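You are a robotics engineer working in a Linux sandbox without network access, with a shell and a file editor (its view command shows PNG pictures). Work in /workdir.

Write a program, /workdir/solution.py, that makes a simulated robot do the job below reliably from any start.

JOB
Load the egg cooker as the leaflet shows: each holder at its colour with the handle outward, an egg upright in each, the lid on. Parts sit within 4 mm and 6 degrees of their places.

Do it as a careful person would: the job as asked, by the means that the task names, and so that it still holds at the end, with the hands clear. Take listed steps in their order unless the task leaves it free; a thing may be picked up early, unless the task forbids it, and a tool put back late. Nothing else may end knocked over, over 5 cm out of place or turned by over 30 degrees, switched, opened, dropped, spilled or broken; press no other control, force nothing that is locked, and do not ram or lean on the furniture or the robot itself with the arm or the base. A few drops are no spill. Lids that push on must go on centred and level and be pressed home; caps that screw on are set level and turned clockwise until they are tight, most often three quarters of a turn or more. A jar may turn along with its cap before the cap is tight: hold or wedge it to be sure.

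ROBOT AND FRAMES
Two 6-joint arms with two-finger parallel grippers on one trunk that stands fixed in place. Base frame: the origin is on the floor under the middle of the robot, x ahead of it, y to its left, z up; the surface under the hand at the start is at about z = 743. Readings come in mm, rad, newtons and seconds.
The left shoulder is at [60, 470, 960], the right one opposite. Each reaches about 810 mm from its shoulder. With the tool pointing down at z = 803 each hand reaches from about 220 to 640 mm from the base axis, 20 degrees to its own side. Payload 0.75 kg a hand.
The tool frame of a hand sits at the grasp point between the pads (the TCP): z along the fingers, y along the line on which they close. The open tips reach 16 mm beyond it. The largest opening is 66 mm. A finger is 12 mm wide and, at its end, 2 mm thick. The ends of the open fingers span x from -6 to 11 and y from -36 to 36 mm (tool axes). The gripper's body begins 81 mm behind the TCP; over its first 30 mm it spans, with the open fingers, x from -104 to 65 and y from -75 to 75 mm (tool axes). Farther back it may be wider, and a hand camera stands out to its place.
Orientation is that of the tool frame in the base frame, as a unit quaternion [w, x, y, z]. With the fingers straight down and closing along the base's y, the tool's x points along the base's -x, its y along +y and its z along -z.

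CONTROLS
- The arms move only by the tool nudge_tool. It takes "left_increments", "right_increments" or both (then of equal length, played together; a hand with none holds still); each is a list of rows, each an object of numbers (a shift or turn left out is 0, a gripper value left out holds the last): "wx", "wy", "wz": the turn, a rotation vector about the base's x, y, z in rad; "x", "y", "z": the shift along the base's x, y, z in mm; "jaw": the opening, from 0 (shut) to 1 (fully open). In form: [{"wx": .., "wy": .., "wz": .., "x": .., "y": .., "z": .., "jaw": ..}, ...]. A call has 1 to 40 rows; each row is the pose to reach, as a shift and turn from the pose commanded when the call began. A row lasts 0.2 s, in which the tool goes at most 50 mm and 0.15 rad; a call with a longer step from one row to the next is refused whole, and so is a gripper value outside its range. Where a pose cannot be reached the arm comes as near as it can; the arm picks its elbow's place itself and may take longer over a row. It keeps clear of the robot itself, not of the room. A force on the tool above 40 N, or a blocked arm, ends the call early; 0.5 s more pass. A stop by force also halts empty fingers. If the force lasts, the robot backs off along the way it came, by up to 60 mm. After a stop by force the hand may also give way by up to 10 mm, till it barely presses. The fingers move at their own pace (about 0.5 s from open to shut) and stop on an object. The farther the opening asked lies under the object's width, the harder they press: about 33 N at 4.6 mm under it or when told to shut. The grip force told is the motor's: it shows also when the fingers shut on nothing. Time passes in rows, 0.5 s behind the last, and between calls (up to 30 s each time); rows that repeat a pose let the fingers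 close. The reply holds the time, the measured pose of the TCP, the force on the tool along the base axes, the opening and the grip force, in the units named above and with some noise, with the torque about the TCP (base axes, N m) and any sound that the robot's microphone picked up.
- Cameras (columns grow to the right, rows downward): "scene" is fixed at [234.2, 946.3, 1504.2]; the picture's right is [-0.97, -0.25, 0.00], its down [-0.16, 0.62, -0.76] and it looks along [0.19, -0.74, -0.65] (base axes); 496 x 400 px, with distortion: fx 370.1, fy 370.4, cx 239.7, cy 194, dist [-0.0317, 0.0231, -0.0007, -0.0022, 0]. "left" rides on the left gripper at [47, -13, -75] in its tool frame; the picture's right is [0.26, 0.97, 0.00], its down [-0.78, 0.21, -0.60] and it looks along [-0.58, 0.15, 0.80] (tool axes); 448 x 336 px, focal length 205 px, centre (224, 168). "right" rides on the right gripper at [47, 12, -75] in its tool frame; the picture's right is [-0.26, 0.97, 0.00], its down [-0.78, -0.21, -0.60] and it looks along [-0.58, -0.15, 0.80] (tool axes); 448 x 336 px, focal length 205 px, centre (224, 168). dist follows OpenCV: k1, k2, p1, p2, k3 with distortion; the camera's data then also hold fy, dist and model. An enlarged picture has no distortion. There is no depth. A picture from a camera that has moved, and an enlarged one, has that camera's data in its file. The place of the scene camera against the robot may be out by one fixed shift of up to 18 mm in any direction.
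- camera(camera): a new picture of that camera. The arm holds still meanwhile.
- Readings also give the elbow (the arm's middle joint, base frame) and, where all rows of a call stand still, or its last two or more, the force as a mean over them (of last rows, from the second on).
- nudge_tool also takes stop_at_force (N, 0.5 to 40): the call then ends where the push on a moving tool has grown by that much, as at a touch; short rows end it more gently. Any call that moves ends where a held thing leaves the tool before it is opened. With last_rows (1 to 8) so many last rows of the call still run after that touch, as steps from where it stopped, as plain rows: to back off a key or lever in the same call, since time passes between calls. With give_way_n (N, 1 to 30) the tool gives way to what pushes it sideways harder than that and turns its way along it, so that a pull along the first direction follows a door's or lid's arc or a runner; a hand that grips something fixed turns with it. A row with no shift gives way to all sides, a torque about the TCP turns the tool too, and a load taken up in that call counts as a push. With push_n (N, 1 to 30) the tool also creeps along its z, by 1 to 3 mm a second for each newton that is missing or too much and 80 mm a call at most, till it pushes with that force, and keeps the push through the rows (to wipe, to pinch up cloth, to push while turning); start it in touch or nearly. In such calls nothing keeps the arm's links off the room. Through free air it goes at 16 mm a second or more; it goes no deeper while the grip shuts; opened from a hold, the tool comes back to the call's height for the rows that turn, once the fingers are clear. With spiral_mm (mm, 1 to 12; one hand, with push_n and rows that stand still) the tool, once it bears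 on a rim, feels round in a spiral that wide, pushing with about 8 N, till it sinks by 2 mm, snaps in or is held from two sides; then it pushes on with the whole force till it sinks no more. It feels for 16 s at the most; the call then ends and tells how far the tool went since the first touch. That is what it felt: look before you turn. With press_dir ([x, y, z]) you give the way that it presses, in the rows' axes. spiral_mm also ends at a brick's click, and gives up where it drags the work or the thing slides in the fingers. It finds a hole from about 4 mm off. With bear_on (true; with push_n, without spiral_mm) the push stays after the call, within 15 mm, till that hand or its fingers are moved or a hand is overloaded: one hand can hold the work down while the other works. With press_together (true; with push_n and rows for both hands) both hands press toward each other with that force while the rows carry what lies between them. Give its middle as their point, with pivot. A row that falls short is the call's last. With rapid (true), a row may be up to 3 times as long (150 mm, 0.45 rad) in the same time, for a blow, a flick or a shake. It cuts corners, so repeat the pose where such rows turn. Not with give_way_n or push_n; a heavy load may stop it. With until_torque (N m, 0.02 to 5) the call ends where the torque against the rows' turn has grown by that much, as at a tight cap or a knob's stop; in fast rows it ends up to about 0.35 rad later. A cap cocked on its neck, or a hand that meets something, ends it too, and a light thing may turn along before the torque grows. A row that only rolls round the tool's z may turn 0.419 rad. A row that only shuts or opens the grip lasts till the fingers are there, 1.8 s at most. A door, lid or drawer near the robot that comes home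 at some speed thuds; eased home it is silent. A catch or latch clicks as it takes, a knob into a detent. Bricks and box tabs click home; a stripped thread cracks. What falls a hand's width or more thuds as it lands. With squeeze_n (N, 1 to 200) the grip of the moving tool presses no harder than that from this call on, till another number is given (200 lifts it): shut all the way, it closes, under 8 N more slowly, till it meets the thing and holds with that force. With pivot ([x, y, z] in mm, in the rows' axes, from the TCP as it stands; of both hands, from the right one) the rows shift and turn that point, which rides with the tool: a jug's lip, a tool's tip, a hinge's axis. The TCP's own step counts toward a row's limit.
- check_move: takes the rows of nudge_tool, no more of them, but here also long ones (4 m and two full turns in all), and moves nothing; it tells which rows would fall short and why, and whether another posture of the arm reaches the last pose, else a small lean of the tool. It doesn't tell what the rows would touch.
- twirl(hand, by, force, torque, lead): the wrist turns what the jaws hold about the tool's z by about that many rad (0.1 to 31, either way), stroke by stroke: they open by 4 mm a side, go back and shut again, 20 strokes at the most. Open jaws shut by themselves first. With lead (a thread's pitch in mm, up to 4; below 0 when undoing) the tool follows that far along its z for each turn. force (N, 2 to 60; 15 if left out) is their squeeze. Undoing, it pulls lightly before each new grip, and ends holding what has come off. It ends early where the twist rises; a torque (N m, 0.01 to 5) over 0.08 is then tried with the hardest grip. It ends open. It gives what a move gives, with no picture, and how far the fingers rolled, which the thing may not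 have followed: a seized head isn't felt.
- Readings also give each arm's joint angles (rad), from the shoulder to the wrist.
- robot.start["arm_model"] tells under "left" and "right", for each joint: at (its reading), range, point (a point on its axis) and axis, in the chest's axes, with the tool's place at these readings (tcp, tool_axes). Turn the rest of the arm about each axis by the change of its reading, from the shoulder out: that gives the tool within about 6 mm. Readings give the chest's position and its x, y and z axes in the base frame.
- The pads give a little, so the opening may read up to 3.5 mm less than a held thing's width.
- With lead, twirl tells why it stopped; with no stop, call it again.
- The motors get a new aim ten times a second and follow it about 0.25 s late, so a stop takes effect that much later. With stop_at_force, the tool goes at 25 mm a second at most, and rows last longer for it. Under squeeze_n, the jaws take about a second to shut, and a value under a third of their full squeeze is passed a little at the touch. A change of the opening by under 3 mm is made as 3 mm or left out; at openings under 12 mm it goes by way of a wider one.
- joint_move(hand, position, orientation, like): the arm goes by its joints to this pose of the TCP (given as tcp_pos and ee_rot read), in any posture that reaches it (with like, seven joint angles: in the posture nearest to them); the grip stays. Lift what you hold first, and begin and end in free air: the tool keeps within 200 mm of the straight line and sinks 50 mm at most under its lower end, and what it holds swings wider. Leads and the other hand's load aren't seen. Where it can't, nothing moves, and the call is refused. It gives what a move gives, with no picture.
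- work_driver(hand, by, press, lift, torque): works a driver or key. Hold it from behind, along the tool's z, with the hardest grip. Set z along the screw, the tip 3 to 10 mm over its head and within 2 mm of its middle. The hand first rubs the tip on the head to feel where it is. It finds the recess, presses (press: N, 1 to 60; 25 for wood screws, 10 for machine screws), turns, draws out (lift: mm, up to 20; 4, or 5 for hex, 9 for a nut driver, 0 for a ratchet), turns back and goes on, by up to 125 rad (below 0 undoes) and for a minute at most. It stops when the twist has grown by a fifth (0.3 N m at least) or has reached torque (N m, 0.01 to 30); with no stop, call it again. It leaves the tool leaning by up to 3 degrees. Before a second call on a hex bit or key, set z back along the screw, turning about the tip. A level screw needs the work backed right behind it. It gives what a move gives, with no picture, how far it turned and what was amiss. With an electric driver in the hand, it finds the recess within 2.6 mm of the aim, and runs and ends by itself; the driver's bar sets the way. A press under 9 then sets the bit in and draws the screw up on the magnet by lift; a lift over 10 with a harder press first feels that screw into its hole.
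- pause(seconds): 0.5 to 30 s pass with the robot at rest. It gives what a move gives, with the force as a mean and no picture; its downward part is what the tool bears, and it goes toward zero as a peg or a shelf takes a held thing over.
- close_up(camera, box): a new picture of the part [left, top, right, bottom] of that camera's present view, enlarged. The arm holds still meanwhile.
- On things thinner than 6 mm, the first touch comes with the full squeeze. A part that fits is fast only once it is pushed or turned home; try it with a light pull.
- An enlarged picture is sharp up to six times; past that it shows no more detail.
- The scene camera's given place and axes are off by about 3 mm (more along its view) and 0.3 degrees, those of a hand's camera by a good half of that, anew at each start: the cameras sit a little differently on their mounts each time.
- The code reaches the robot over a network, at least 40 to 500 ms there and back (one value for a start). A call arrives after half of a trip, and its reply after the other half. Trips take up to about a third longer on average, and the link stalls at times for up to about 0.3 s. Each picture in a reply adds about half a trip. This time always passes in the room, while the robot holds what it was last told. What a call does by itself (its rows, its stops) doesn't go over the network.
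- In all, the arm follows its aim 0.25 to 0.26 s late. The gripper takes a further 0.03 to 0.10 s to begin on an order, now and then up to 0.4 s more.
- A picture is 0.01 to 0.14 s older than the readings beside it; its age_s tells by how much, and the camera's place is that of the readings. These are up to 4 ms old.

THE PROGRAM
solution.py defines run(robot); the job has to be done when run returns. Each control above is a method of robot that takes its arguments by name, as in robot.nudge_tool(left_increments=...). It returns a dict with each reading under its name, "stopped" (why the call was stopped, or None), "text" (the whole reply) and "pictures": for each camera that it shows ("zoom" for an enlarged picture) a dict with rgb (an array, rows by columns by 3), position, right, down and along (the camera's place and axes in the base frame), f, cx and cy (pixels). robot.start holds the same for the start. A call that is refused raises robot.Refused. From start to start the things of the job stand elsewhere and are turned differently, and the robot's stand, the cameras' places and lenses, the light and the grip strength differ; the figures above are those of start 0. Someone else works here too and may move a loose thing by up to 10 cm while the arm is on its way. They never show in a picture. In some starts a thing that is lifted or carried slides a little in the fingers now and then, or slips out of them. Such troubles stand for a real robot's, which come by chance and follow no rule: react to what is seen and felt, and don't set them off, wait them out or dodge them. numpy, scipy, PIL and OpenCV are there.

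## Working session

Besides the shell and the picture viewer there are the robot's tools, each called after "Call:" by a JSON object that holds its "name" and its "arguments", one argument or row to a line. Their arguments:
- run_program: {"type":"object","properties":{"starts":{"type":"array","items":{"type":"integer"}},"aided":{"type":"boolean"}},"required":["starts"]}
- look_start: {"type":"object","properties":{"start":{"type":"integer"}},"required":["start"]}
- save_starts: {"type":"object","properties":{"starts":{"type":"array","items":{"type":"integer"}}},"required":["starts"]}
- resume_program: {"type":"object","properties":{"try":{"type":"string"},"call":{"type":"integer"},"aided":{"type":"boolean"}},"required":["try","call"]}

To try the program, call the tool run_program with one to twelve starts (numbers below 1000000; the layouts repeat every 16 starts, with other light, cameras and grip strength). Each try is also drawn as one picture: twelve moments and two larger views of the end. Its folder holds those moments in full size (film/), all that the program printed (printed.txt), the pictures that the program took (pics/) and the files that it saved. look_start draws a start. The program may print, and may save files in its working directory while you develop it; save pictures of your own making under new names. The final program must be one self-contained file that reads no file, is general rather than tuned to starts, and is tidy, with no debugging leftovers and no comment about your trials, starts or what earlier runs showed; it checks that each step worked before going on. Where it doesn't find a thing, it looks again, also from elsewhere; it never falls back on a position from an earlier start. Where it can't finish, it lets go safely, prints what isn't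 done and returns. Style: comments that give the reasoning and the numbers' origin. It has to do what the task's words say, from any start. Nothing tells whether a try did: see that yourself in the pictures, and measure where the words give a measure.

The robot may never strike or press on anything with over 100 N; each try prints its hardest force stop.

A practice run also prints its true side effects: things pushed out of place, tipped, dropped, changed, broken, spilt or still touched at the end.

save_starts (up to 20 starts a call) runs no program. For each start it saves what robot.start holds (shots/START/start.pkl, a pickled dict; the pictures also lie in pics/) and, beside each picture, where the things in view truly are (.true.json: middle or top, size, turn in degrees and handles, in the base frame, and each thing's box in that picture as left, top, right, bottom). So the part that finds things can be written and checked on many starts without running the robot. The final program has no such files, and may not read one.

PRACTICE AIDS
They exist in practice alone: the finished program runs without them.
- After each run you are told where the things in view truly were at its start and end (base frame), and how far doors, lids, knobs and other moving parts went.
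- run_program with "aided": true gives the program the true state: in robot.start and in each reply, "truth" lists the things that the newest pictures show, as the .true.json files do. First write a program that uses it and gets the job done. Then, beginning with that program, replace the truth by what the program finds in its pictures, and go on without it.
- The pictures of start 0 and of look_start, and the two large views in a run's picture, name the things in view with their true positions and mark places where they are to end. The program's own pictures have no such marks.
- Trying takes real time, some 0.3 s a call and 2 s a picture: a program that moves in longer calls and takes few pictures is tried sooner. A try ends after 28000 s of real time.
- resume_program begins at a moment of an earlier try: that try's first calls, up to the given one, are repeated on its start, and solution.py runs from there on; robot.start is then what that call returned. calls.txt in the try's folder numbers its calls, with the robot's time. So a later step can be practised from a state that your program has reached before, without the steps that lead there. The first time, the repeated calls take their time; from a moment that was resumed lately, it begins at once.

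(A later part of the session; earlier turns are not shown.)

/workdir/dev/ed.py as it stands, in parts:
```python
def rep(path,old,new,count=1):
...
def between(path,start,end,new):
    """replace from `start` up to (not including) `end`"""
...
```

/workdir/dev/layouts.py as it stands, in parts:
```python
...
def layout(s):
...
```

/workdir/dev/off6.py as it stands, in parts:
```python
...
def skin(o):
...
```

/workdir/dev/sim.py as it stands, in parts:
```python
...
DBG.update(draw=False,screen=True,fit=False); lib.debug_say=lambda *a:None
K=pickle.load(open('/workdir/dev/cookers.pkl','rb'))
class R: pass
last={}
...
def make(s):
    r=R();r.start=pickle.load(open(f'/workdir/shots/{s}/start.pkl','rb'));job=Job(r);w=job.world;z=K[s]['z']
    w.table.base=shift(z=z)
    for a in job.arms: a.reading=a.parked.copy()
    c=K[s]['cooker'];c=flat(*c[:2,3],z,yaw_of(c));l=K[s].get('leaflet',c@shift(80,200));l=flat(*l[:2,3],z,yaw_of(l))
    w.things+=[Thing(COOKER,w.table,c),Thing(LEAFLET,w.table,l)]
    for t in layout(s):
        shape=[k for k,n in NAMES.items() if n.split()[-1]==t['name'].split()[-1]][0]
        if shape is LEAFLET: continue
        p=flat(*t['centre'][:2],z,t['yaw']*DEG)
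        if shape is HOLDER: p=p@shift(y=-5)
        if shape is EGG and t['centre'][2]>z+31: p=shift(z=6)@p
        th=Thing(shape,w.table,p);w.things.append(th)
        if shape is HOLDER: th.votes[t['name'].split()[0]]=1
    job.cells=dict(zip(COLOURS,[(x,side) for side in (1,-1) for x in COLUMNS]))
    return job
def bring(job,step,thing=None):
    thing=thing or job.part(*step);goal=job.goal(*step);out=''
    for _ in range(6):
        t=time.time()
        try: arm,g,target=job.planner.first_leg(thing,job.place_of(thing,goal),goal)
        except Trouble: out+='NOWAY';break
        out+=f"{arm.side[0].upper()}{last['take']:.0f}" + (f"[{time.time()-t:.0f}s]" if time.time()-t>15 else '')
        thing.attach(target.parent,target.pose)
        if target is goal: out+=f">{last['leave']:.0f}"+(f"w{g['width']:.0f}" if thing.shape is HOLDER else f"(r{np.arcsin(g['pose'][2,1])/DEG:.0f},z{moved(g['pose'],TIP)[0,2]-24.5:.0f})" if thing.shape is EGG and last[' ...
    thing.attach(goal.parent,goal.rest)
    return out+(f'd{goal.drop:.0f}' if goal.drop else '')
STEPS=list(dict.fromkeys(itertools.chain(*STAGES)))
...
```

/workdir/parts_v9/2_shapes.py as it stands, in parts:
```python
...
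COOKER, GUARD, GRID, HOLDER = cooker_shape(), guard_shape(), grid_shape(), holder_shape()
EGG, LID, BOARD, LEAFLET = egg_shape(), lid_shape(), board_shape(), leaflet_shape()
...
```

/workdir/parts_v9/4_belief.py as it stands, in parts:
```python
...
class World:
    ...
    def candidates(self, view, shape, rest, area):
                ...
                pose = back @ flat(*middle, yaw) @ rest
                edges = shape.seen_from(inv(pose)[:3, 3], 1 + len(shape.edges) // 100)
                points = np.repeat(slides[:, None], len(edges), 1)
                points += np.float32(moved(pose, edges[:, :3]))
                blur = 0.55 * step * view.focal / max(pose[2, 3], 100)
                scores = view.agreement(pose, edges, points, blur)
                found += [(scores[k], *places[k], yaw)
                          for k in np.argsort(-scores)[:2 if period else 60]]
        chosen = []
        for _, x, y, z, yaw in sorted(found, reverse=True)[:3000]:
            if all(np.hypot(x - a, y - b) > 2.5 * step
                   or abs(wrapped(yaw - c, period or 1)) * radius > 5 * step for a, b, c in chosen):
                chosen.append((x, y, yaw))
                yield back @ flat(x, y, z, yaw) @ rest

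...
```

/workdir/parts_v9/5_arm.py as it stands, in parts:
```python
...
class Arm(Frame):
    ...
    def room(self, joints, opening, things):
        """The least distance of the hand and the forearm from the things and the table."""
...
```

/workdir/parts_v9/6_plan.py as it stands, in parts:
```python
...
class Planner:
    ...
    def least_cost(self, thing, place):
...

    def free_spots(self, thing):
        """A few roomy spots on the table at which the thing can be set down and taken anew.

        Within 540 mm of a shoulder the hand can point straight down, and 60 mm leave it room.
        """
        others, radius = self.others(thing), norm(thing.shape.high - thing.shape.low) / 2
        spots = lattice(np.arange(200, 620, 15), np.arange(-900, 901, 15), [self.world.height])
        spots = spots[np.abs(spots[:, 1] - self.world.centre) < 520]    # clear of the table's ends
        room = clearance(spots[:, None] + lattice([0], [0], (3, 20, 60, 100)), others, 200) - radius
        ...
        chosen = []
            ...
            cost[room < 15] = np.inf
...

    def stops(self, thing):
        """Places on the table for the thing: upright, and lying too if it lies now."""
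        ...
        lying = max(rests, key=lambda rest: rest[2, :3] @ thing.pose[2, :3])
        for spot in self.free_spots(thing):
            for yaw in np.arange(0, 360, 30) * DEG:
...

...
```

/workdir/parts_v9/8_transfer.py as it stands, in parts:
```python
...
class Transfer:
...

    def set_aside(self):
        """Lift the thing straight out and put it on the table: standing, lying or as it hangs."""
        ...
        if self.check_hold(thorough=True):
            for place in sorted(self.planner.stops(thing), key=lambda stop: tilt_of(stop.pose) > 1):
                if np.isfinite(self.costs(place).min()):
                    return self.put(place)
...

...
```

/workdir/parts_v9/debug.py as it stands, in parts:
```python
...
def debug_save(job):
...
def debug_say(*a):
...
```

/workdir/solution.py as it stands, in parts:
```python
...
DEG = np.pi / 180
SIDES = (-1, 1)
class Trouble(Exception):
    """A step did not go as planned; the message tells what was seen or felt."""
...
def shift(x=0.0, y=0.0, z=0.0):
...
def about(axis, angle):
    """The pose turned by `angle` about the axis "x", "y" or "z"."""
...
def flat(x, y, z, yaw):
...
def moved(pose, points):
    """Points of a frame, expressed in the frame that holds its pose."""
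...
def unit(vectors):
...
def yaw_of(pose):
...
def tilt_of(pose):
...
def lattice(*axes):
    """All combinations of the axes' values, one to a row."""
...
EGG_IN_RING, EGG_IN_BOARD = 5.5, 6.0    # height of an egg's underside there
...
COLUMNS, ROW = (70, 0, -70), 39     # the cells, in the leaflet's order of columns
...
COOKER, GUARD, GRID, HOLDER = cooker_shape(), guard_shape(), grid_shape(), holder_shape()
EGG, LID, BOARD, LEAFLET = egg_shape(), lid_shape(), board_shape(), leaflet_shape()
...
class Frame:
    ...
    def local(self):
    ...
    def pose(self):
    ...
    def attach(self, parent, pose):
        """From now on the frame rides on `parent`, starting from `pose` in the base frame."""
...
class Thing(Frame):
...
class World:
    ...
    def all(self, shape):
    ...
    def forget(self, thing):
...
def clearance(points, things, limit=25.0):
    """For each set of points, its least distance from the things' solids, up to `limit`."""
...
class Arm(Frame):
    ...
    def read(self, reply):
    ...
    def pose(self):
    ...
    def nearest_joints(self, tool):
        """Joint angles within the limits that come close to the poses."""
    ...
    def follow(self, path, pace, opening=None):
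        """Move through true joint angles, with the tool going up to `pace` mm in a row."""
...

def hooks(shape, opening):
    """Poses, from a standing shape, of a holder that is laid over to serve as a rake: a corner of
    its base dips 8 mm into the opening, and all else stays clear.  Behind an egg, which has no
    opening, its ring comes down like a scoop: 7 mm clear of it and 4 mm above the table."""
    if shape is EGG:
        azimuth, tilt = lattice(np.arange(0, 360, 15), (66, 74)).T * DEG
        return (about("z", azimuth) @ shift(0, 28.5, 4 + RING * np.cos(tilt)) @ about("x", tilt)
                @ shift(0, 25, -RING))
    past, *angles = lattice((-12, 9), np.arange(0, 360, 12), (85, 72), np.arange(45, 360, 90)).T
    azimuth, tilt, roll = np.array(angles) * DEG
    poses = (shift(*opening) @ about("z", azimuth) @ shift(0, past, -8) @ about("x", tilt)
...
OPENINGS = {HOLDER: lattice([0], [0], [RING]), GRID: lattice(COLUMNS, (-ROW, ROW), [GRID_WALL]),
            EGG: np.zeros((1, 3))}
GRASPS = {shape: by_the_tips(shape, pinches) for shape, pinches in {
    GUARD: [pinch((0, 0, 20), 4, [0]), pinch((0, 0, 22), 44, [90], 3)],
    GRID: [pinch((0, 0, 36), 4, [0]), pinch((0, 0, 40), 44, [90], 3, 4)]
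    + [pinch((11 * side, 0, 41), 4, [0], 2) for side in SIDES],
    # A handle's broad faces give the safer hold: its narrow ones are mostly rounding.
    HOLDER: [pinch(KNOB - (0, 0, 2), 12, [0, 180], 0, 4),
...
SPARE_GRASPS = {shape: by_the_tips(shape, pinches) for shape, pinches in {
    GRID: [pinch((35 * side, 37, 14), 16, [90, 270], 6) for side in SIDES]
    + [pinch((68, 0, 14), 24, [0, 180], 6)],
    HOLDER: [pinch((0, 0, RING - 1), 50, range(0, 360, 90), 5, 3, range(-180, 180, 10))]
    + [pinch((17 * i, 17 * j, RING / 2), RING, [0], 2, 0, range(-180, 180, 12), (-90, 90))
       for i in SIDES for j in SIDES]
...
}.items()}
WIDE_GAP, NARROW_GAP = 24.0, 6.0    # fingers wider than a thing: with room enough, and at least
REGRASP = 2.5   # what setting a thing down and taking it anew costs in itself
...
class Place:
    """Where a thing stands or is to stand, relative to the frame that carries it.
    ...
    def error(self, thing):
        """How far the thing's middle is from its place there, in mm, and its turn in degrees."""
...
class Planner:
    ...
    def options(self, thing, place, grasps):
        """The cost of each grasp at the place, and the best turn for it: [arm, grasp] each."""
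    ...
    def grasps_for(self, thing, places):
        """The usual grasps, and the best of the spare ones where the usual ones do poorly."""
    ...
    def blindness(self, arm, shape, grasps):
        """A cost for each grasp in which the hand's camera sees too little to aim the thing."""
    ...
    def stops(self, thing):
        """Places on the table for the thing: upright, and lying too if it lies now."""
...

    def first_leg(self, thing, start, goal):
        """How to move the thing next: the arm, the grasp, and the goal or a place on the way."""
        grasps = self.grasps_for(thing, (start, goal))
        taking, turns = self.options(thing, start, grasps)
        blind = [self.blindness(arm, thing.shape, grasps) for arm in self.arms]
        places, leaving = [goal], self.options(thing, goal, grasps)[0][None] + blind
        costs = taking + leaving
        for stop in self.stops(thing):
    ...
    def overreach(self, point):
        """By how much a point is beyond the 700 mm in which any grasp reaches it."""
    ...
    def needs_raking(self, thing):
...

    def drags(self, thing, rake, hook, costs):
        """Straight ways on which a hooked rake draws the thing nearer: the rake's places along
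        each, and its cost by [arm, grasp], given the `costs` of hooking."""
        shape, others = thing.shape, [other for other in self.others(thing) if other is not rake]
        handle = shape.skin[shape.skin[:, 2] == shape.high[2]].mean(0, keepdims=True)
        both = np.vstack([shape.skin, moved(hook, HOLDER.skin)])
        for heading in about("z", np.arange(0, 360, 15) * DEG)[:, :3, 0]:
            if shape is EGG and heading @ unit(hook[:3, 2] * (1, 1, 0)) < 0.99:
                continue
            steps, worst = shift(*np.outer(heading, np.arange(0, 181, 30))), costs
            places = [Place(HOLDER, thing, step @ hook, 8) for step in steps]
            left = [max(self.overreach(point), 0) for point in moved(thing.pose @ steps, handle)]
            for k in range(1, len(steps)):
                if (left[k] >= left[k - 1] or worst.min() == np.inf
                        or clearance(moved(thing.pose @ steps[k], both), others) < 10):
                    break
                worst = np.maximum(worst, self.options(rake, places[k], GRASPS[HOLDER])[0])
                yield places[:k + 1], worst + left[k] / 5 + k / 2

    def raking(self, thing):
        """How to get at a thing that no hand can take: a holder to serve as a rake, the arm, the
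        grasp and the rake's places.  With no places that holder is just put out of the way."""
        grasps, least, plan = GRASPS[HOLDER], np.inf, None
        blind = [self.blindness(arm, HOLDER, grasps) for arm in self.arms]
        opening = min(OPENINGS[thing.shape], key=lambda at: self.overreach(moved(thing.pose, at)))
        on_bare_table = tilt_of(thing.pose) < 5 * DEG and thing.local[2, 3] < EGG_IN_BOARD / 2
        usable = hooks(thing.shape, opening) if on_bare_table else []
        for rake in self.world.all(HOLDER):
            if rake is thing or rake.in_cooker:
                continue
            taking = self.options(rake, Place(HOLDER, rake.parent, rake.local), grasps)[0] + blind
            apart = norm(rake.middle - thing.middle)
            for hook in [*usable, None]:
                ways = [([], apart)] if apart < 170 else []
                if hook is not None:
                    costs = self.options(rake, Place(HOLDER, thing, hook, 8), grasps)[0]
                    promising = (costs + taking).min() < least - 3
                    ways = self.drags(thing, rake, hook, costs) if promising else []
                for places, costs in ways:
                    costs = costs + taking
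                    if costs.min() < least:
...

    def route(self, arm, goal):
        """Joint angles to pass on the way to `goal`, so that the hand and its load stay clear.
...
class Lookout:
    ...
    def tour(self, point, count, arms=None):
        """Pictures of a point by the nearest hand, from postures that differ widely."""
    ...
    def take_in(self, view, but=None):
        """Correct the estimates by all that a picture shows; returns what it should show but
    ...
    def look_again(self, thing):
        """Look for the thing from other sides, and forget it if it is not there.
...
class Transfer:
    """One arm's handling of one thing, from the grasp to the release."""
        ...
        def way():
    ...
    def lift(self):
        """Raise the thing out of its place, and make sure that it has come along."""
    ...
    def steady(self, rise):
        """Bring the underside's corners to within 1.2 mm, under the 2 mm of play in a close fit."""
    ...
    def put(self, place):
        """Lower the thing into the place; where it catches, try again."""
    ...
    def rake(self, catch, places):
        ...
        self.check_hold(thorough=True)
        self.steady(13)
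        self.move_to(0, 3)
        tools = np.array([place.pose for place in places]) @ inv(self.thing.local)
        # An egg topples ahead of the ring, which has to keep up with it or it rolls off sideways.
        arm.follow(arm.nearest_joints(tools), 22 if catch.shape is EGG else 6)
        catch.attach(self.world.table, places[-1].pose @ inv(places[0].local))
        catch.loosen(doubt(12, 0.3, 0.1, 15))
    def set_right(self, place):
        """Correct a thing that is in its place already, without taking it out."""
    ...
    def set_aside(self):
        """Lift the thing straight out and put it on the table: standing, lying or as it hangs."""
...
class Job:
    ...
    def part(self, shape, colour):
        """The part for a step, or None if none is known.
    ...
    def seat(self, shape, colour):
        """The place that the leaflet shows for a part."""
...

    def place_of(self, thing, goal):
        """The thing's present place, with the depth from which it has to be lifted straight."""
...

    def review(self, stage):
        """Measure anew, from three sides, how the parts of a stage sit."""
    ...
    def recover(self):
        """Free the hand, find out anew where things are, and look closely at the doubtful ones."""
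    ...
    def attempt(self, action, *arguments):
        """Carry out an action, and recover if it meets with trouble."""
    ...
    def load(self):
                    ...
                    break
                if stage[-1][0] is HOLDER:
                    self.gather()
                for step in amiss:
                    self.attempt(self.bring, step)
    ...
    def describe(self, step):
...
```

View /tmp/top.png

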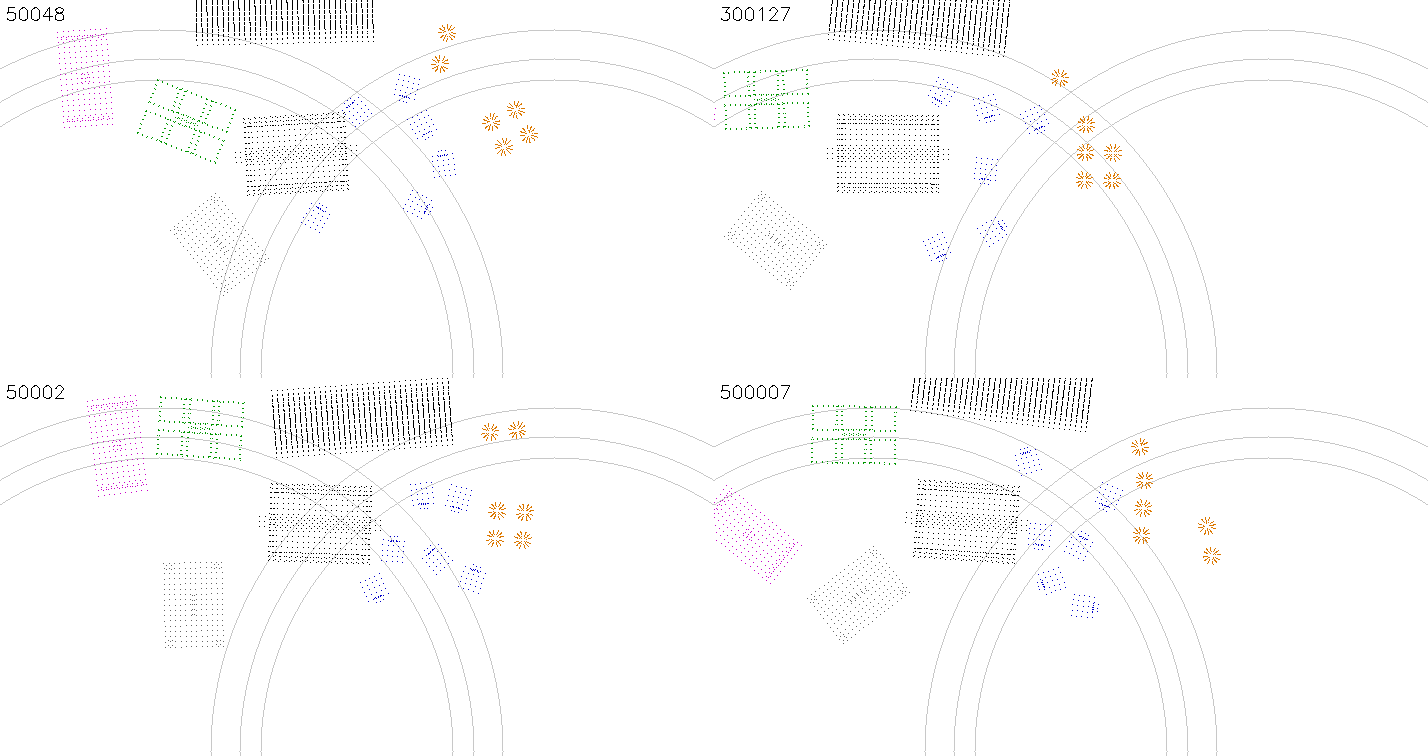

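```bash
cd /workdir && cat > /tmp/e5.py <<'EOF'
import sys; sys.path.insert(0,'/workdir/dev')
from ed import rep,between
between('6_plan','def hooks(shape, opening):','    past, *angles','''def hooks(shape, opening):
    """Poses, from a standing shape, of the part that serves as a rake for it.

    A holder is laid over: a corner of its base dips 8 mm into the opening, and all else stays
    clear.  An egg would roll away, so a corner cell of the grid comes down round it instead.
    """
    if shape is EGG:
        azimuth, side = lattice(np.arange(0, 360, 15) * DEG, SIDES).T
        return about("z", azimuth) @ shift(COLUMNS[0], side * ROW, EGG.high[2] - RAKE_DEPTH[GRID])
''')
rep('6_plan','''WIDE_GAP, NARROW_GAP =''','''RAKE_GRASPS = {HOLDER: GRASPS[HOLDER], GRID: np.concatenate([GRASPS[GRID], SPARE_GRASPS[GRID]])}
RAKE_DEPTH = {HOLDER: 8, GRID: 29}  # the grid comes down to near an egg's waist, but over the board
WIDE_GAP, NARROW_GAP =''')
rep('6_plan','''    def first_leg(self, thing, start, goal):
        """How to move the thing next: the arm, the grasp, and the goal or a place on the way."""
        grasps = self.grasps_for(thing, (start, goal))
''','''    def first_leg(self, thing, start, goals):
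        """How to take the thing next: the arm, the grasp, and a place on the way at which to set it
        down, or None if that grasp serves at all the goals."""
        grasps = self.grasps_for(thing, (start, goals[0]))
''')
rep('6_plan','''        places, leaving = [goal], self.options(thing, goal, grasps)[0][None] + blind
''','''        leaving = np.max([self.options(thing, goal, grasps)[0] for goal in goals], 0)
        places, leaving = [None], leaving[None] + blind
''')
between('6_plan','    def drags(self','    def route(self','''    def drags(self, thing, rake, hook, costs):
        """Straight ways on which a hooked rake draws the thing nearer: the rake's places along
        each, and its cost by [arm, grasp], given the `costs` of hooking."""
        shape, others = thing.shape, [other for other in self.others(thing) if other is not rake]
        handle = shape.skin[shape.skin[:, 2] == shape.high[2]].mean(0, keepdims=True)
        both, kind = np.vstack([shape.skin, moved(hook, rake.shape.skin)]), rake.shape
        for heading in about("z", np.arange(0, 360, 15) * DEG)[:, :3, 0]:
            steps, worst = shift(*np.outer(heading, np.arange(0, 211, 30))), costs
            places = [Place(kind, thing, step @ hook, RAKE_DEPTH[kind]) for step in steps]
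            left = [max(self.overreach(point), 0) for point in moved(thing.pose @ steps, handle)]
            for k in range(1, len(steps)):
                if (left[k] >= left[k - 1] or worst.min() == np.inf
                        or clearance(moved(thing.pose @ steps[[0, k]], both), others).min() < 7):
                    break
                worst = np.maximum(worst, self.options(rake, places[k], RAKE_GRASPS[kind])[0])
                if shape is not EGG or left[k] < 30:    # an egg topples, so one pull has to do
                    yield places[:k + 1], worst + left[k] / 5 + k / 2

    def raking(self, thing):
        """How to get at a thing that no hand can take: a rake, and the places along which it goes.

        Where there is no such way, a neighbour that is to be put aside, and no places.
        """
        kind = GRID if thing.shape is EGG else HOLDER
        grasps, least, plan = RAKE_GRASPS[kind], np.inf, None
        blind = np.array([self.blindness(arm, kind, grasps) for arm in self.arms])
        opening = min(OPENINGS[thing.shape], key=lambda at: self.overreach(moved(thing.pose, at)))
        on_bare_table = tilt_of(thing.pose) < 5 * DEG and thing.local[2, 3] < EGG_IN_BOARD / 2
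        usable = hooks(thing.shape, opening) if on_bare_table else []
        for rake in self.world.all(kind):
            if rake is thing or rake.in_cooker:
                continue
            taking = blind      # the one grid has to serve, however it may have to be fetched
            if kind is HOLDER:
                taking = blind + self.options(rake, Place(kind, rake.parent, rake.local), grasps)[0]
            for hook in usable:
                hooking = self.options(rake, Place(kind, thing, hook, RAKE_DEPTH[kind]), grasps)[0]
                if (hooking + taking).min() < least - 3:
                    for places, costs in self.drags(thing, rake, hook, hooking):
                        if (costs + taking).min() < least:
                            least, plan = (costs + taking).min(), (rake, places)
            debug_say("raking", rake, least)  # DEBUG
        return plan or (self.in_the_way(thing), [])

    def in_the_way(self, thing):
        """The small neighbour that stands most nearly before the thing, as the arm comes."""
        shoulder = min((arm.shoulder for arm in self.arms), key=lambda at: norm(at - thing.middle))
        before = thing.middle + 60 * unit(shoulder - thing.middle)
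        apart = {other: norm(other.middle - before) for other in self.others(thing)
                 if other.shape in (HOLDER, thing.shape) and other.parent is self.world.table}
        for other in sorted(apart, key=apart.get):
            if apart[other] < 220 and not self.needs_raking(other):     # a rake's length and more
                return other
        raise Trouble(f"no hand can get at the {thing}")

''')
rep('8_transfer','self.steady(13)','self.steady(self.place.depth + 5)')
rep('8_transfer','''for place in places]) @ inv(self.thing.local)
        # An egg topples ahead of the ring, which has to keep up with it or it rolls off sideways.
        arm.follow(arm.nearest_joints(tools), 22 if catch.shape is EGG else 6)
''','''for place in places]) @ self.turn @ inv(self.thing.local)
        arm.follow(arm.nearest_joints(tools), 6)
''')
between('9_job','    def place_of(self','    def review(self','''    def place_of(self, thing, goals):
        """The thing's present place, with the depth from which it has to be lifted straight."""
        raised = thing.shape is EGG and thing.pose[2, 3] > self.world.height + EGG_IN_BOARD / 2
        depth = next((goal.depth for goal in goals if goal.parent is thing.parent), 10 * raised)
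        return Place(thing.shape, thing.parent, thing.local, depth)

    def fetch(self, thing, goals):
        """Take the thing in a grasp that serves at these places, if need be by way of the table."""
        thing.tries += 1
        for _ in range(6):
            debug_save(self)  # DEBUG
            self.get_at(thing)
            start = self.place_of(thing, goals)
            arm, grasp, stop = self.planner.first_leg(thing, start, goals or [start])
            self.transfer = Transfer(self.lookout, arm, thing, start)
            self.transfer.grasp(grasp["pose"], grasp["width"])
            if not stop:
                return
            self.transfer.lift()
            self.transfer.put(stop)
            self.transfer = None
        raise Trouble(f"the {thing} gets no nearer to its place")

    def bring(self, step):
        """Bring a step's part to its place."""
        thing, goal = self.part(*step), self.goal(*step)
        if not thing:
            raise Trouble(f"{self.describe(step)} is not found")
        debug_say("bring", self.describe(step), goal.drop, thing.in_cooker and self.seat(*step).error(thing))  # DEBUG
        self.fetch(thing, [goal])
        if norm(goal.error(thing)[:3]) < 6:
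            self.transfer.set_right(goal)
        else:
            self.transfer.lift()
            self.transfer.put(goal)
        self.transfer = None

    def gather(self, shape):
        """Rake in those of a kind that are out of reach, while their rake is still at hand.

        An egg within 780 mm is only barred by its neighbours, and those will go before it.
        """
        far = {thing: self.planner.overreach(thing.middle) for thing in self.world.all(shape)}
        for thing in sorted(far, key=far.get):
            if far[thing] > (80 if shape is EGG else 0):
                self.attempt(self.get_at, thing)

    def get_at(self, thing):
        """If no hand can take the thing, put aside what bars it and rake it nearer."""
        for _ in range(7):
            if thing not in self.world.things or not self.planner.needs_raking(thing):
                return
            for view in self.lookout.tour(thing.middle, 3):
                self.lookout.take_in(view)
            rake, places = self.planner.raking(thing)
            debug_say("rake", rake, len(places), thing, thing.middle)  # DEBUG
            self.fetch(rake, places)
            self.transfer.lift()
            if places:
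                self.transfer.rake(thing, places)
            self.transfer.set_aside()
            self.transfer = None
            if places and thing.shape is EGG:   # it lies now, and may have rolled a little
                self.world.forget(thing)
                self.recover()
            elif places and not self.lookout.look_again(thing):
                raise Trouble(f"the {thing} is not where the rake should have left it")

''')
rep('9_job','''                if stage[-1][0] is HOLDER:
                    self.gather()
''','''                # The grid rakes the eggs; as it goes in but once, a mishap there gets a second try.
                for shape in {GRID: [EGG, EGG], HOLDER: [HOLDER]}.get(stage[-1][0], []):
                    self.gather(shape)
''')
s=open('/workdir/dev/sim.py').read()
s=s.replace("first_leg(thing,job.place_of(thing,goal),goal)","first_leg(thing,job.place_of(thing,[goal]),[goal]);target=target or goal")
s=s.replace("    job.cells=","""    if not w.all(BOARD):
        for k in K:
            b=[t for t in layout(k) if t['name']=='egg board'] if k%16==s%16 else []
            if b:
                p=c@inv(K[k]['cooker'])@flat(*b[0]['centre'][:2],K[k]['z'],b[0]['yaw']*DEG);w.things.append(Thing(BOARD,w.table,flat(*p[:2,3],z,yaw_of(p))));break
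    job.cells=""")
open('/workdir/dev/sim.py','w').write(s)
EOF
python3 /tmp/e5.py && python3 build.py final && awk 'length>100{print FNR": "length": "$0}' solution.py; cd dev; cat > gath.py <<'EOF'
from top import *
def get_at(job,t,s):
    P=job.planner;w=job.world
    for _ in range(7):
        if not P.needs_raking(t): return
        t0=time.time();rake,places=P.raking(t)
        print(s,t,round(P.overreach(t.middle)),'by' if places else 'aside',rake,len(places),f'{time.time()-t0:.0f}s',end=' ',flush=True)
        get_at(job,rake,s)
        for _ in range(5):
            st=job.place_of(rake,places);arm,g,stop=P.first_leg(rake,st,places or [st]);print(arm.side,g['width'],round(last['cost']),end=' ')
            if not stop: break
            rake.attach(w.table,stop.pose)
        if places: t.attach(w.table,places[-1].pose@inv(places[0].local));print('now',t.middle,round(P.overreach(t.middle)),end='')
        rake.attach(w.table,next(P.stops(rake)).pose);print(' ->',rake.pose[:2,3])
for s in map(int,sys.argv[1:]):
    job=make(s);P=job.planner;w=job.world
    for n,shape in ((0,EGG),(None,GRID),(1,HOLDER)):
        if n is not None: th=job.part(*STEPS[n]);g=job.goal(*STEPS[n]);th.attach(g.parent,g.pose)
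        far={t:P.overreach(t.middle)-80*(t.shape is EGG) for t in w.all(shape)}
        for t in sorted(far,key=far.get):
            try:
                if far[t]>0: get_at(job,t,s)
            except Trouble as e: print(s,t,e)
EOF
export OMP_NUM_THREADS=1; (python3 gath.py 50048 300127 7 60009 > /tmp/a.txt 2>&1 & python3 gath.py 50002 500007 60001 23 >/tmp/b.txt 2>&1; wait); cat /tmp/a.txt /tmp/b.txt
```

```text
2333 lines
50048 egg 108 aside green holder 0 1s right 18.0 2  -> [305.   0.]
50048 egg 108 aside egg 0 1s right 43.0 1  -> [410. -15.]
50048 egg 108 aside egg 0 1s right 43.0 2  -> [ 275. -120.]
50048 egg 108 aside blue holder 0 1s right 12.0 1  -> [290. 150.]
50048 egg 108 aside egg 0 2s right 43.0 1  -> [245.  75.]
50048 egg no hand can get at the egg
50048 egg no hand can get at the egg
50048 red holder 81 by green holder 3 7s right 12.0 1 now [ 708. -170.  800.] 32 -> [ 335. -255.]
50048 white holder 98 aside yellow holder 0 10s left 12.0 0  -> [395.  90.]
50048 white holder 98 aside red holder 0 9s right 18.0 4  -> [575. -90.]
50048 white holder 98 aside red holder 0 6s right 12.0 1  -> [575. -90.]
50048 white holder 98 aside red holder 0 7s right 12.0 1  -> [575. -90.]
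50048 white holder 98 aside red holder 0 7s right 12.0 1  -> [575. -90.]
50048 white holder 98 aside red holder 0 6s right 12.0 1  -> [575. -90.]
50048 white holder 98 aside red holder 0 7s right 12.0 1  -> [575. -90.]
300127 egg 151 aside red holder 0 0s left 12.0 3  -> [320.   0.]
300127 egg 151 aside egg 0 0s right 43.2025 7  -> [245. -60.]
300127 egg 151 aside green holder 0 0s left 12.0 3  -> [275. 120.]
300127 egg 151 aside egg 0 0s right 43.0 3  -> [410.   0.]
300127 egg 151 aside egg 0 1s right 43.0 2  -> [365.  90.]
300127 egg 151 aside egg 0 1s right 43.0 2  -> [380. -75.]
300127 egg no hand can get at the egg
7 white holder 147 by black holder 7 9s right 12.0 7 now [ 624.  -126.5  803. ] -21 -> [305.   0.]
60009 red holder 72 by green holder 4 10s right 18.0 2 now [ 616.5 -109.   792. ] -16 -> [275. 120.]
50002 egg 92 aside egg 0 1s right 43.0 1  -> [320.   0.]
50002 egg 92 aside egg 0 1s right 43.0 1  -> [245. -45.]
50002 egg 92 aside red holder 0 0s right 12.0 1  -> [320. 150.]
50002 egg 92 aside egg 0 1s right 43.0 1  -> [245.  45.]
50002 egg 92 aside egg 0 1s right 43.0 1  -> [ 335. -120.]
50002 egg no hand can get at the egg
50002 egg 97 aside green holder 0 0s right 18.0 3  -> [425.  75.]
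50002 egg no hand can get at the egg
500007 egg 108 aside egg 0 1s right 43.0 4  -> [290.  15.]
500007 egg 108 aside egg 0 1s right 43.0 2  -> [ 290. -105.]
500007 egg 108 aside red holder 0 1s right 12.0 3  -> [320. 165.]
500007 egg 108 aside egg 0 1s right 43.0 1  -> [245. -45.]
500007 egg 108 aside egg 0 1s right 43.0 0  -> [245.  90.]
500007 egg no hand can get at the egg
500007 white holder 100 by green holder 2 4s left 18.0 5 now [725.2  94.7 807. ] 79 -> [ 410. -195.]
500007 white holder 79 by yellow holder 6 6s left 18.0 3 now [581.   53.4 807. ] -16 -> [425.  90.]
60001 white holder 63 by green holder 4 20s right 18.0 2 now [562.4 -51.3 788. ] -24 -> [290.  30.]
23 white holder 81 by red holder 7 14s right 18.0 8 now [577.  -74.5 801. ] -30 -> [275.  30.]
```

```bash
cd /workdir/dev; export OMP_NUM_THREADS=1; (python3 gr.py 50048 300127 > /tmp/a.txt & python3 gr.py 50002 500007 >/tmp/b.txt; wait); cat /tmp/a.txt /tmp/b.txt | tr -d "',"; python3 top.py 50048 300127 50002 500007; python3 -c "
from lib import *
print(EGG.high, GRID.low, hooks(EGG,None)[0][:3,3])"
```

```text
50048 none [ 797. -198.] 108 [20.5 2.9 left 102.0 86.0 k 1.0 h 26.0 w 44.0]
50048 none [ 872. -215.] 172 [30.6 2.6 left 166.0 137.0 k 1.0 h 26.0 w 4.0]
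50048 holders [ 797. -198.] 108 [2.8 0.8 left 102.0 0.0 k 4.0 h 26.0 w 4.0]
50048 holders [ 872. -215.] 172 [11.6 4.3 left 166.0 22.0 k 6.0 h 26.0 w 24.0]
50048 eggs too [ 797. -198.] 108 [2.8 0.8 left 102.0 0.0 k 4.0 h 26.0 w 4.0]
50048 eggs too [ 872. -215.] 172 [6.8 3.8 left 166.0 0.0 k 6.0 h 26.0 w 24.0]
300127 none [764.  27.] 151 [inf]
300127 holders [764.  27.] 151 [4.0 1.5 left 146.0 0.0 k 5.0 h 26.0 w 4.0]
300127 eggs too [764.  27.] 151 [4.0 1.5 left 146.0 0.0 k 5.0 h 26.0 w 4.0]
50002 none [ 826. -382.] 92 [3.5 1.0 left 86.0 0.0 k 5.0 h 26.0 w 4.0]
50002 none [ 821. -317.] 97 [8.1 2.5 left 91.0 13.0 k 6.0 h 26.0 w 4.0]
50002 holders [ 826. -382.] 92 [3.5 1.0 left 86.0 0.0 k 5.0 h 26.0 w 4.0]
50002 holders [ 821. -317.] 97 [8.1 2.5 left 91.0 13.0 k 6.0 h 26.0 w 4.0]
50002 eggs too [ 826. -382.] 92 [3.2 0.7 left 86.0 0.0 k 5.0 h 26.0 w 4.0]
50002 eggs too [ 821. -317.] 97 [2.7 0.7 left 91.0 0.0 k 4.0 h 26.0 w 4.0]
500007 none [ 785. -164.] 108 [inf]
500007 holders [ 785. -164.] 108 [inf]
500007 eggs too [ 785. -164.] 108 [14.1 0.8 left 102.0 52.0 k 6.0 h 26.0 w 4.0]
[19.4 19.4 55.4] [-99.5 -68.5   0. ] [ 70.  -39.   26.4]
```

View /tmp/top.png

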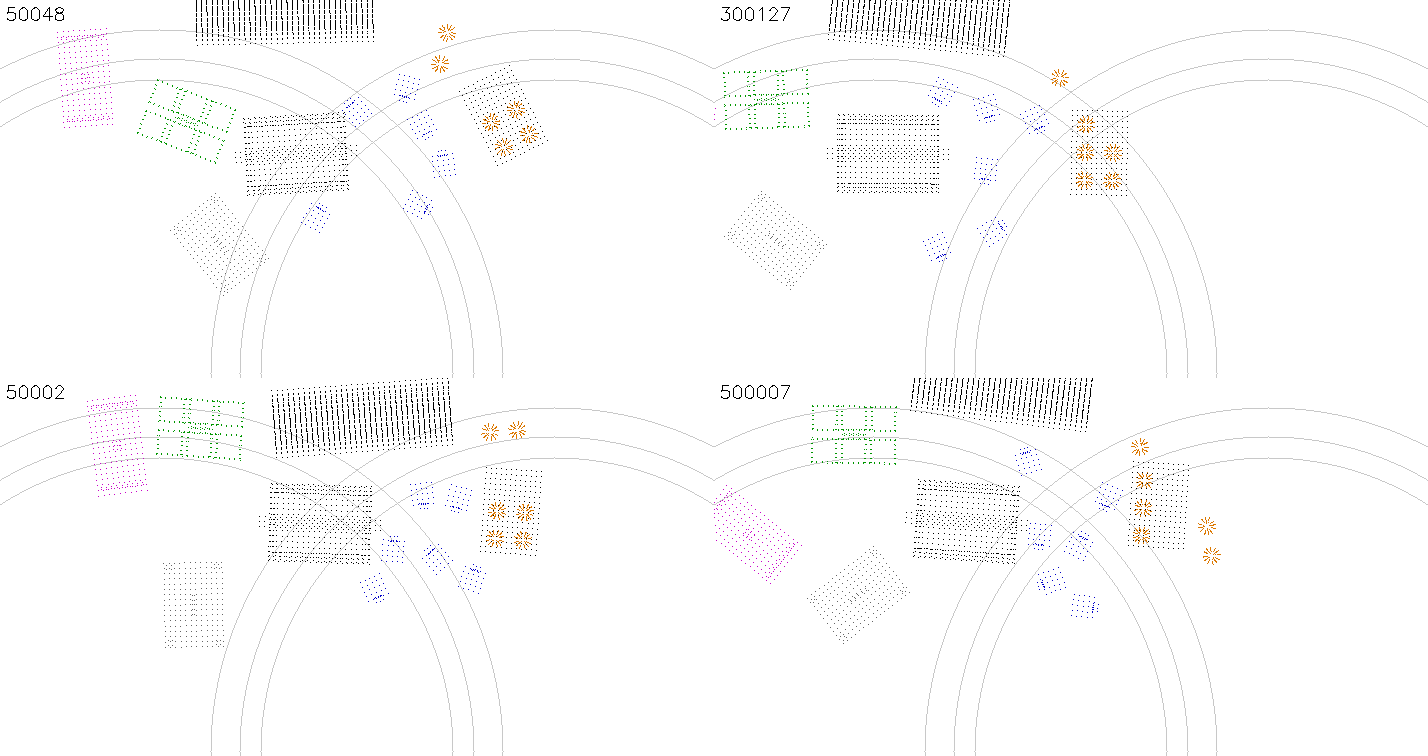

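```bash
cd /workdir && cat > /tmp/e6.py <<'EOF'
import sys; sys.path.insert(0,'/workdir/dev')
from ed import rep,between
rep('6_plan','GRID: 29}','GRID: 27}')
rep('6_plan','''            if apart[other] < 220 and not self.needs_raking(other):     # a rake's length and more
                return other
''','''            # Only for an egg's sake is a holder raked, so that no two things wait for each other.
            movable = (thing.shape, other.shape) == (EGG, HOLDER) or not self.needs_raking(other)
            if movable and apart[other] < 2 * GRID.high[0]:
                return other
''')
EOF
python3 /tmp/e6.py && python3 build.py final; cd dev; cat > ly.py <<'EOF'
from sim import *
job=make(0);w=job.world;P=job.planner;egg=w.all(EGG)[0];w.things=[egg]+w.all(LEAFLET)+w.all(COOKER)
for d in (660,680,700,720,740):
    out=[]
    for yaw in range(0,181,15):
        egg.attach(w.table,flat(60+d,-470,w.height,yaw*DEG)@EGG.rests[1])
        out.append(f"{P.least_cost(egg,Place(EGG,w.table,egg.local)):.0f}")
    print(d,round(P.overreach(egg.middle+(0,0,34))),*out,flush=True)
EOF
export OMP_NUM_THREADS=1; (python3 gath.py 50048 300127 50002 500007 > /tmp/a.txt 2>&1 & python3 ly.py >/tmp/b.txt 2>&1; wait); cat /tmp/a.txt /tmp/b.txt
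```

```text
2335 lines
50048 egg 108 aside red holder 0 1s 50048 red holder 81 by blue holder 5 5s right 12.0 1 now [634.1 -58.  800. ] 25 -> [305.   0.]
right 12.0 3  -> [ 305. -150.]
50048 egg 108 aside green holder 0 1s right 18.0 2  -> [425. -30.]
50048 egg 108 by holder grid 5 6s 50048 egg no hand can bring the holder grid to its place
50048 egg 172 aside egg 0 1s right 43.0 1  -> [245. -75.]
50048 egg 172 aside egg 0 1s right 43.0 2  -> [290. 135.]
50048 egg no hand can get at the egg
50048 white holder no hand can get at the white holder
300127 egg 151 aside red holder 0 0s left 12.0 3  -> [320.   0.]
300127 egg 151 aside egg 0 0s right 43.2025 7  -> [245. -60.]
300127 egg 151 aside green holder 0 0s left 12.0 3  -> [275. 120.]
300127 egg 151 aside egg 0 0s right 43.0 3  -> [410.   0.]
300127 egg no hand can get at the egg
50002 egg 92 aside egg 0 1s right 43.0 1  -> [320.   0.]
50002 egg 92 aside egg 0 1s right 43.0 1  -> [245. -45.]
50002 egg 92 aside red holder 0 0s right 12.0 1  -> [320. 150.]
50002 egg no hand can get at the egg
50002 egg 97 aside egg 0 1s right 43.0 1  -> [245.  45.]
50002 egg 97 aside green holder 0 0s right 18.0 3  -> [ 335. -165.]
50002 egg no hand can get at the egg
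500007 egg 108 aside egg 0 1s right 43.0 4  -> [290.  15.]
500007 egg 108 aside egg 0 2s right 43.0 2  -> [ 290. -105.]
500007 egg 108 aside red holder 0 3s right 12.0 3  -> [320. 165.]
500007 egg 108 aside egg 0 3s right 43.0 1  -> [245. -45.]
500007 egg 108 aside egg 0 4s right 43.0 0  -> [245.  90.]
500007 egg no hand can get at the egg
500007 white holder 100 by green holder 2 4s left 18.0 5 now [725.2  94.7 807. ] 79 -> [ 410. -195.]
500007 white holder 79 by yellow holder 6 6s left 18.0 3 now [581.   53.4 807. ] -16 -> [425.  90.]
660 -18 2 2 2 2 2 2 3 2 1 0 0 0 1
680 1 3 2 2 2 3 3 3 3 1 1 0 0 1
700 21 inf 4 3 3 3 3 4 3 2 1 0 0 1
720 40 inf inf 4 4 4 4 8 4 3 1 1 0 1
740 60 inf inf inf 11 5 11 10 13 7 5 3 2 2
```

```bash
cd /workdir/dev; cat > g2.py <<'EOF'
from sim import *
for s in (50002,300127):
    job=make(s);w=job.world;P=job.planner;rake=w.all(GRID)[0]
    if s==300127: w.things=[t for t in w.things if t.colour not in('red','green')]
    egg=min([e for e in w.all(EGG) if P.overreach(e.middle)>85],key=lambda e:P.overreach(e.middle));G=RAKE_GRASPS[GRID]
    for hook in hooks(EGG,None):
        c=P.options(rake,Place(GRID,egg,hook,27),G)[0]
        if c.min()<np.inf:
            cl={str(o):round(float(clearance(moved(egg.pose@hook,GRID.skin),[o])),1) for o in P.others(egg) if o is not rake}
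            print(s,round(yaw_of(egg.pose@hook)/DEG),round(c.min(),1),{k:v for k,v in cl.items() if v<20},len(list(P.drags(egg,rake,hook,c))))
EOF
OMP_NUM_THREADS=1 python3 g2.py
```

```text
50002 101 2.5 {'leaflet': -6.6, 'red holder': 13.4, 'egg': -1.0, 'egg board': 14.4} 0
50002 116 19.6 {'leaflet': -6.6, 'egg': -16.0} 0
50002 116 2.3 {'leaflet': 17.0, 'red holder': 13.4, 'egg': -16.0, 'egg board': 14.4} 0
50002 131 4.2 {'leaflet': -6.6, 'red holder': 16.6, 'egg': -10.2, 'egg board': 14.4} 0
50002 131 2.4 {'red holder': 16.6, 'egg': -10.2, 'egg board': 14.4} 0
50002 146 19.5 {'leaflet': 7.0, 'red holder': 17.7, 'egg': -18.1, 'egg board': 14.4} 0
50002 146 1.1 {'red holder': 17.7, 'egg': 0.8, 'egg board': 14.4} 0
50002 161 2.8 {'red holder': 13.5, 'egg': -17.4, 'egg board': 14.4} 0
50002 161 0.7 {'egg': 9.5, 'egg board': 14.4} 0
50002 176 0.8 {'red holder': 13.4, 'egg': -7.5, 'egg board': 14.4} 0
50002 176 0.6 {'egg': 13.7, 'egg board': 14.4} 0
50002 -169 0.7 {'egg': -7.0, 'egg board': 14.4} 0
50002 -169 0.7 {'egg': 14.0, 'egg board': 14.4} 0
50002 -154 0.6 {'egg': -16.8, 'egg board': 14.4} 0
50002 -154 1.0 {'egg': 10.3, 'egg board': 14.4} 6
50002 -139 0.9 {'egg': -11.4, 'egg board': 14.4} 0
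50002 -139 4.1 {'egg': 3.4, 'egg board': 14.4} 0
50002 -124 2.6 {'egg': 1.8, 'egg board': 14.4} 0
50002 -124 4.2 {'egg': 3.0} 0
50002 -109 2.3 {'egg': 9.0, 'egg board': 14.4} 5
50002 -109 4.3 {'egg': 9.0} 7
50002 -94 2.4 {'egg': 13.9, 'egg board': 14.4} 6
50002 -79 2.7 {'egg': 14.0, 'egg board': 14.4} 8
50002 -64 3.9 {'egg': 9.9, 'egg board': 14.4} 7
50002 71 4.4 {'leaflet': -6.6, 'egg': -17.3, 'egg board': 14.4} 0
50002 86 3.0 {'leaflet': -6.6, 'egg': -2.9, 'egg board': 14.4} 0
300127 64 19.8 {'leaflet': -6.6} 0
300127 79 4.0 {'leaflet': 2.5} 0
300127 94 4.1 {'egg': 5.4, 'egg board': 14.4} 0
300127 124 1.6 {'egg': -1.4, 'egg board': 14.4} 0
300127 139 2.5 {} 1
300127 139 1.5 {'egg': -7.9, 'egg board': 14.4} 0
300127 154 2.5 {} 0
300127 154 2.4 {'egg': -17.5, 'egg board': 14.4} 0
300127 169 1.5 {} 2
300127 169 4.2 {'egg': -18.1, 'egg board': 14.4} 0
300127 -176 4.2 {'egg': 4.7, 'egg board': 14.4} 0
300127 -161 4.2 {'egg': -14.0, 'egg board': 14.4} 0
300127 -146 4.0 {'egg': -6.2, 'egg board': 14.4} 0
300127 -146 4.0 {'egg': -6.2, 'egg board': 14.4} 0
300127 -131 4.4 {'egg': -14.5, 'egg board': 14.4} 0
300127 -131 19.5 {'egg': -8.1, 'egg board': 14.4} 0
300127 -116 19.5 {'egg': -15.3, 'egg board': 14.4} 0
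```

```bash
cd /workdir && cat > /tmp/e7.py <<'EOF'
import sys; sys.path.insert(0,'/workdir/dev')
from ed import rep,between
rep('/workdir/dev/sim.py',"t['centre'][2]>z+31","t['centre'][2]>np.median([u['centre'][2] for u in layout(s) if 'egg holder' in u['name']])-57+31")
rep('6_plan','''    def free_spots(self, thing):
''','''    def free_spots(self, thing, near=None):
''')
rep('6_plan','''and 60 mm leave it room.
''','''and 60 mm leave it room.
        Spots `near` one arm keep free the small area in which the arms pass things to each other.
''')
rep('6_plan','''        chosen = []
        for reach in [reaches.max(0)] * 3''','''        if near:
            reaches = 2 * reaches[[self.arms.index(near)]]
        chosen = []
        for reach in [reaches.max(0)] * 3''')
rep('6_plan','def stops(self, thing):','def stops(self, thing, near=None):')
rep('6_plan','for spot in self.free_spots(thing):','for spot in self.free_spots(thing, near):')
rep('8_transfer','def set_aside(self):','def set_aside(self, near=None):')
rep('8_transfer','''            for place in sorted(self.planner.stops(thing), key=lambda stop: tilt_of(stop.pose) > 1):
''','''            stops = itertools.chain(*(self.planner.stops(thing, by) for by in {near: 0, None: 0}))
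            for place in sorted(stops, key=lambda stop: tilt_of(stop.pose) > 1):
''')
rep('8_transfer','''            stops = itertools.chain(*(self.planner.stops(thing, by) for by in {near: 0, None: 0}))
''','''            stops = [*(self.planner.stops(thing, near) if near else ()), *self.planner.stops(thing)]
''')
rep('9_job','''            self.transfer.set_aside()
''','''            self.transfer.set_aside(near=None if rake.shape is GRID else self.transfer.arm)
''')
rep('6_plan','left[k] < 30:    # an egg topples, so one pull has to do','left[k] < 50:    # an egg topples, so one pull has to do')
rep('/workdir/dev/gath.py','next(P.stops(rake))','next(P.stops(rake,None if rake.shape is GRID else arm))')
EOF
python3 /tmp/e7.py && python3 build.py final; cd dev; export OMP_NUM_THREADS=1; (python3 gath.py 50048 300127 > /tmp/a.txt 2>&1 & python3 gath.py 50002 500007 >/tmp/b.txt 2>&1; wait); cat /tmp/a.txt /tmp/b.txt
```

```text
2339 lines
50048 egg 108 aside red holder 0 1s 50048 red holder 81 by blue holder 5 6s right 12.0 1 now [634.1 -58.  800. ] 25 -> [ 305. -360.]
right 12.0 3  -> [ 275. -240.]
50048 egg 108 aside green holder 0 1s right 18.0 2  -> [ 440. -360.]
50048 egg 108 by holder grid 5 7s left 4.0 5 right 4.0 1 now [ 677.  -200.1  771.7] -1 -> [320. -30.]
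50048 egg 172 aside egg 0 1s right 43.0 1  -> [ 350. -285.]
50048 egg 172 by holder grid 6 3s left 4.0 11 right 24.0 8 now [ 722.  -217.6  771.7] 33 -> [320. -30.]
50048 white holder no hand can get at the white holder
300127 egg 153 aside red holder 0 1s left 12.0 3  -> [320. 480.]
300127 egg 153 by holder grid 5 1s left 44.0 12 left 4.0 5 now [646.2  49.9 772.7] 45 -> [335.   0.]
50002 egg 93 by holder grid 6 2s left 16.0 28 right 4.0 3 now [ 742.1 -506.4  772.7] 8 -> [320.  75.]
50002 egg 98 aside egg 0 2s right 43.0 1  -> [ 320. -405.]
50002 egg 98 by holder grid 4 2s left 4.0 11 right 16.0 8 now [ 748.2 -264.1  772.7] 42 -> [320.  75.]
500007 egg 108 aside egg 0 1s right 43.0 4  -> [ 275. -270.]
500007 egg 108 by holder grid 8 2s left 16.0 14 left 4.0 4 right 4.0 2 now [ 785.  -374.   778.7] 53 -> [320. 150.]
500007 white holder 100 by green holder 2 4s left 18.0 5 now [725.2  94.7 807. ] 79 -> [320. 405.]
500007 white holder 79 by yellow holder 6 6s left 18.0 3 now [581.   53.4 807. ] -16 -> [305. 570.]
```

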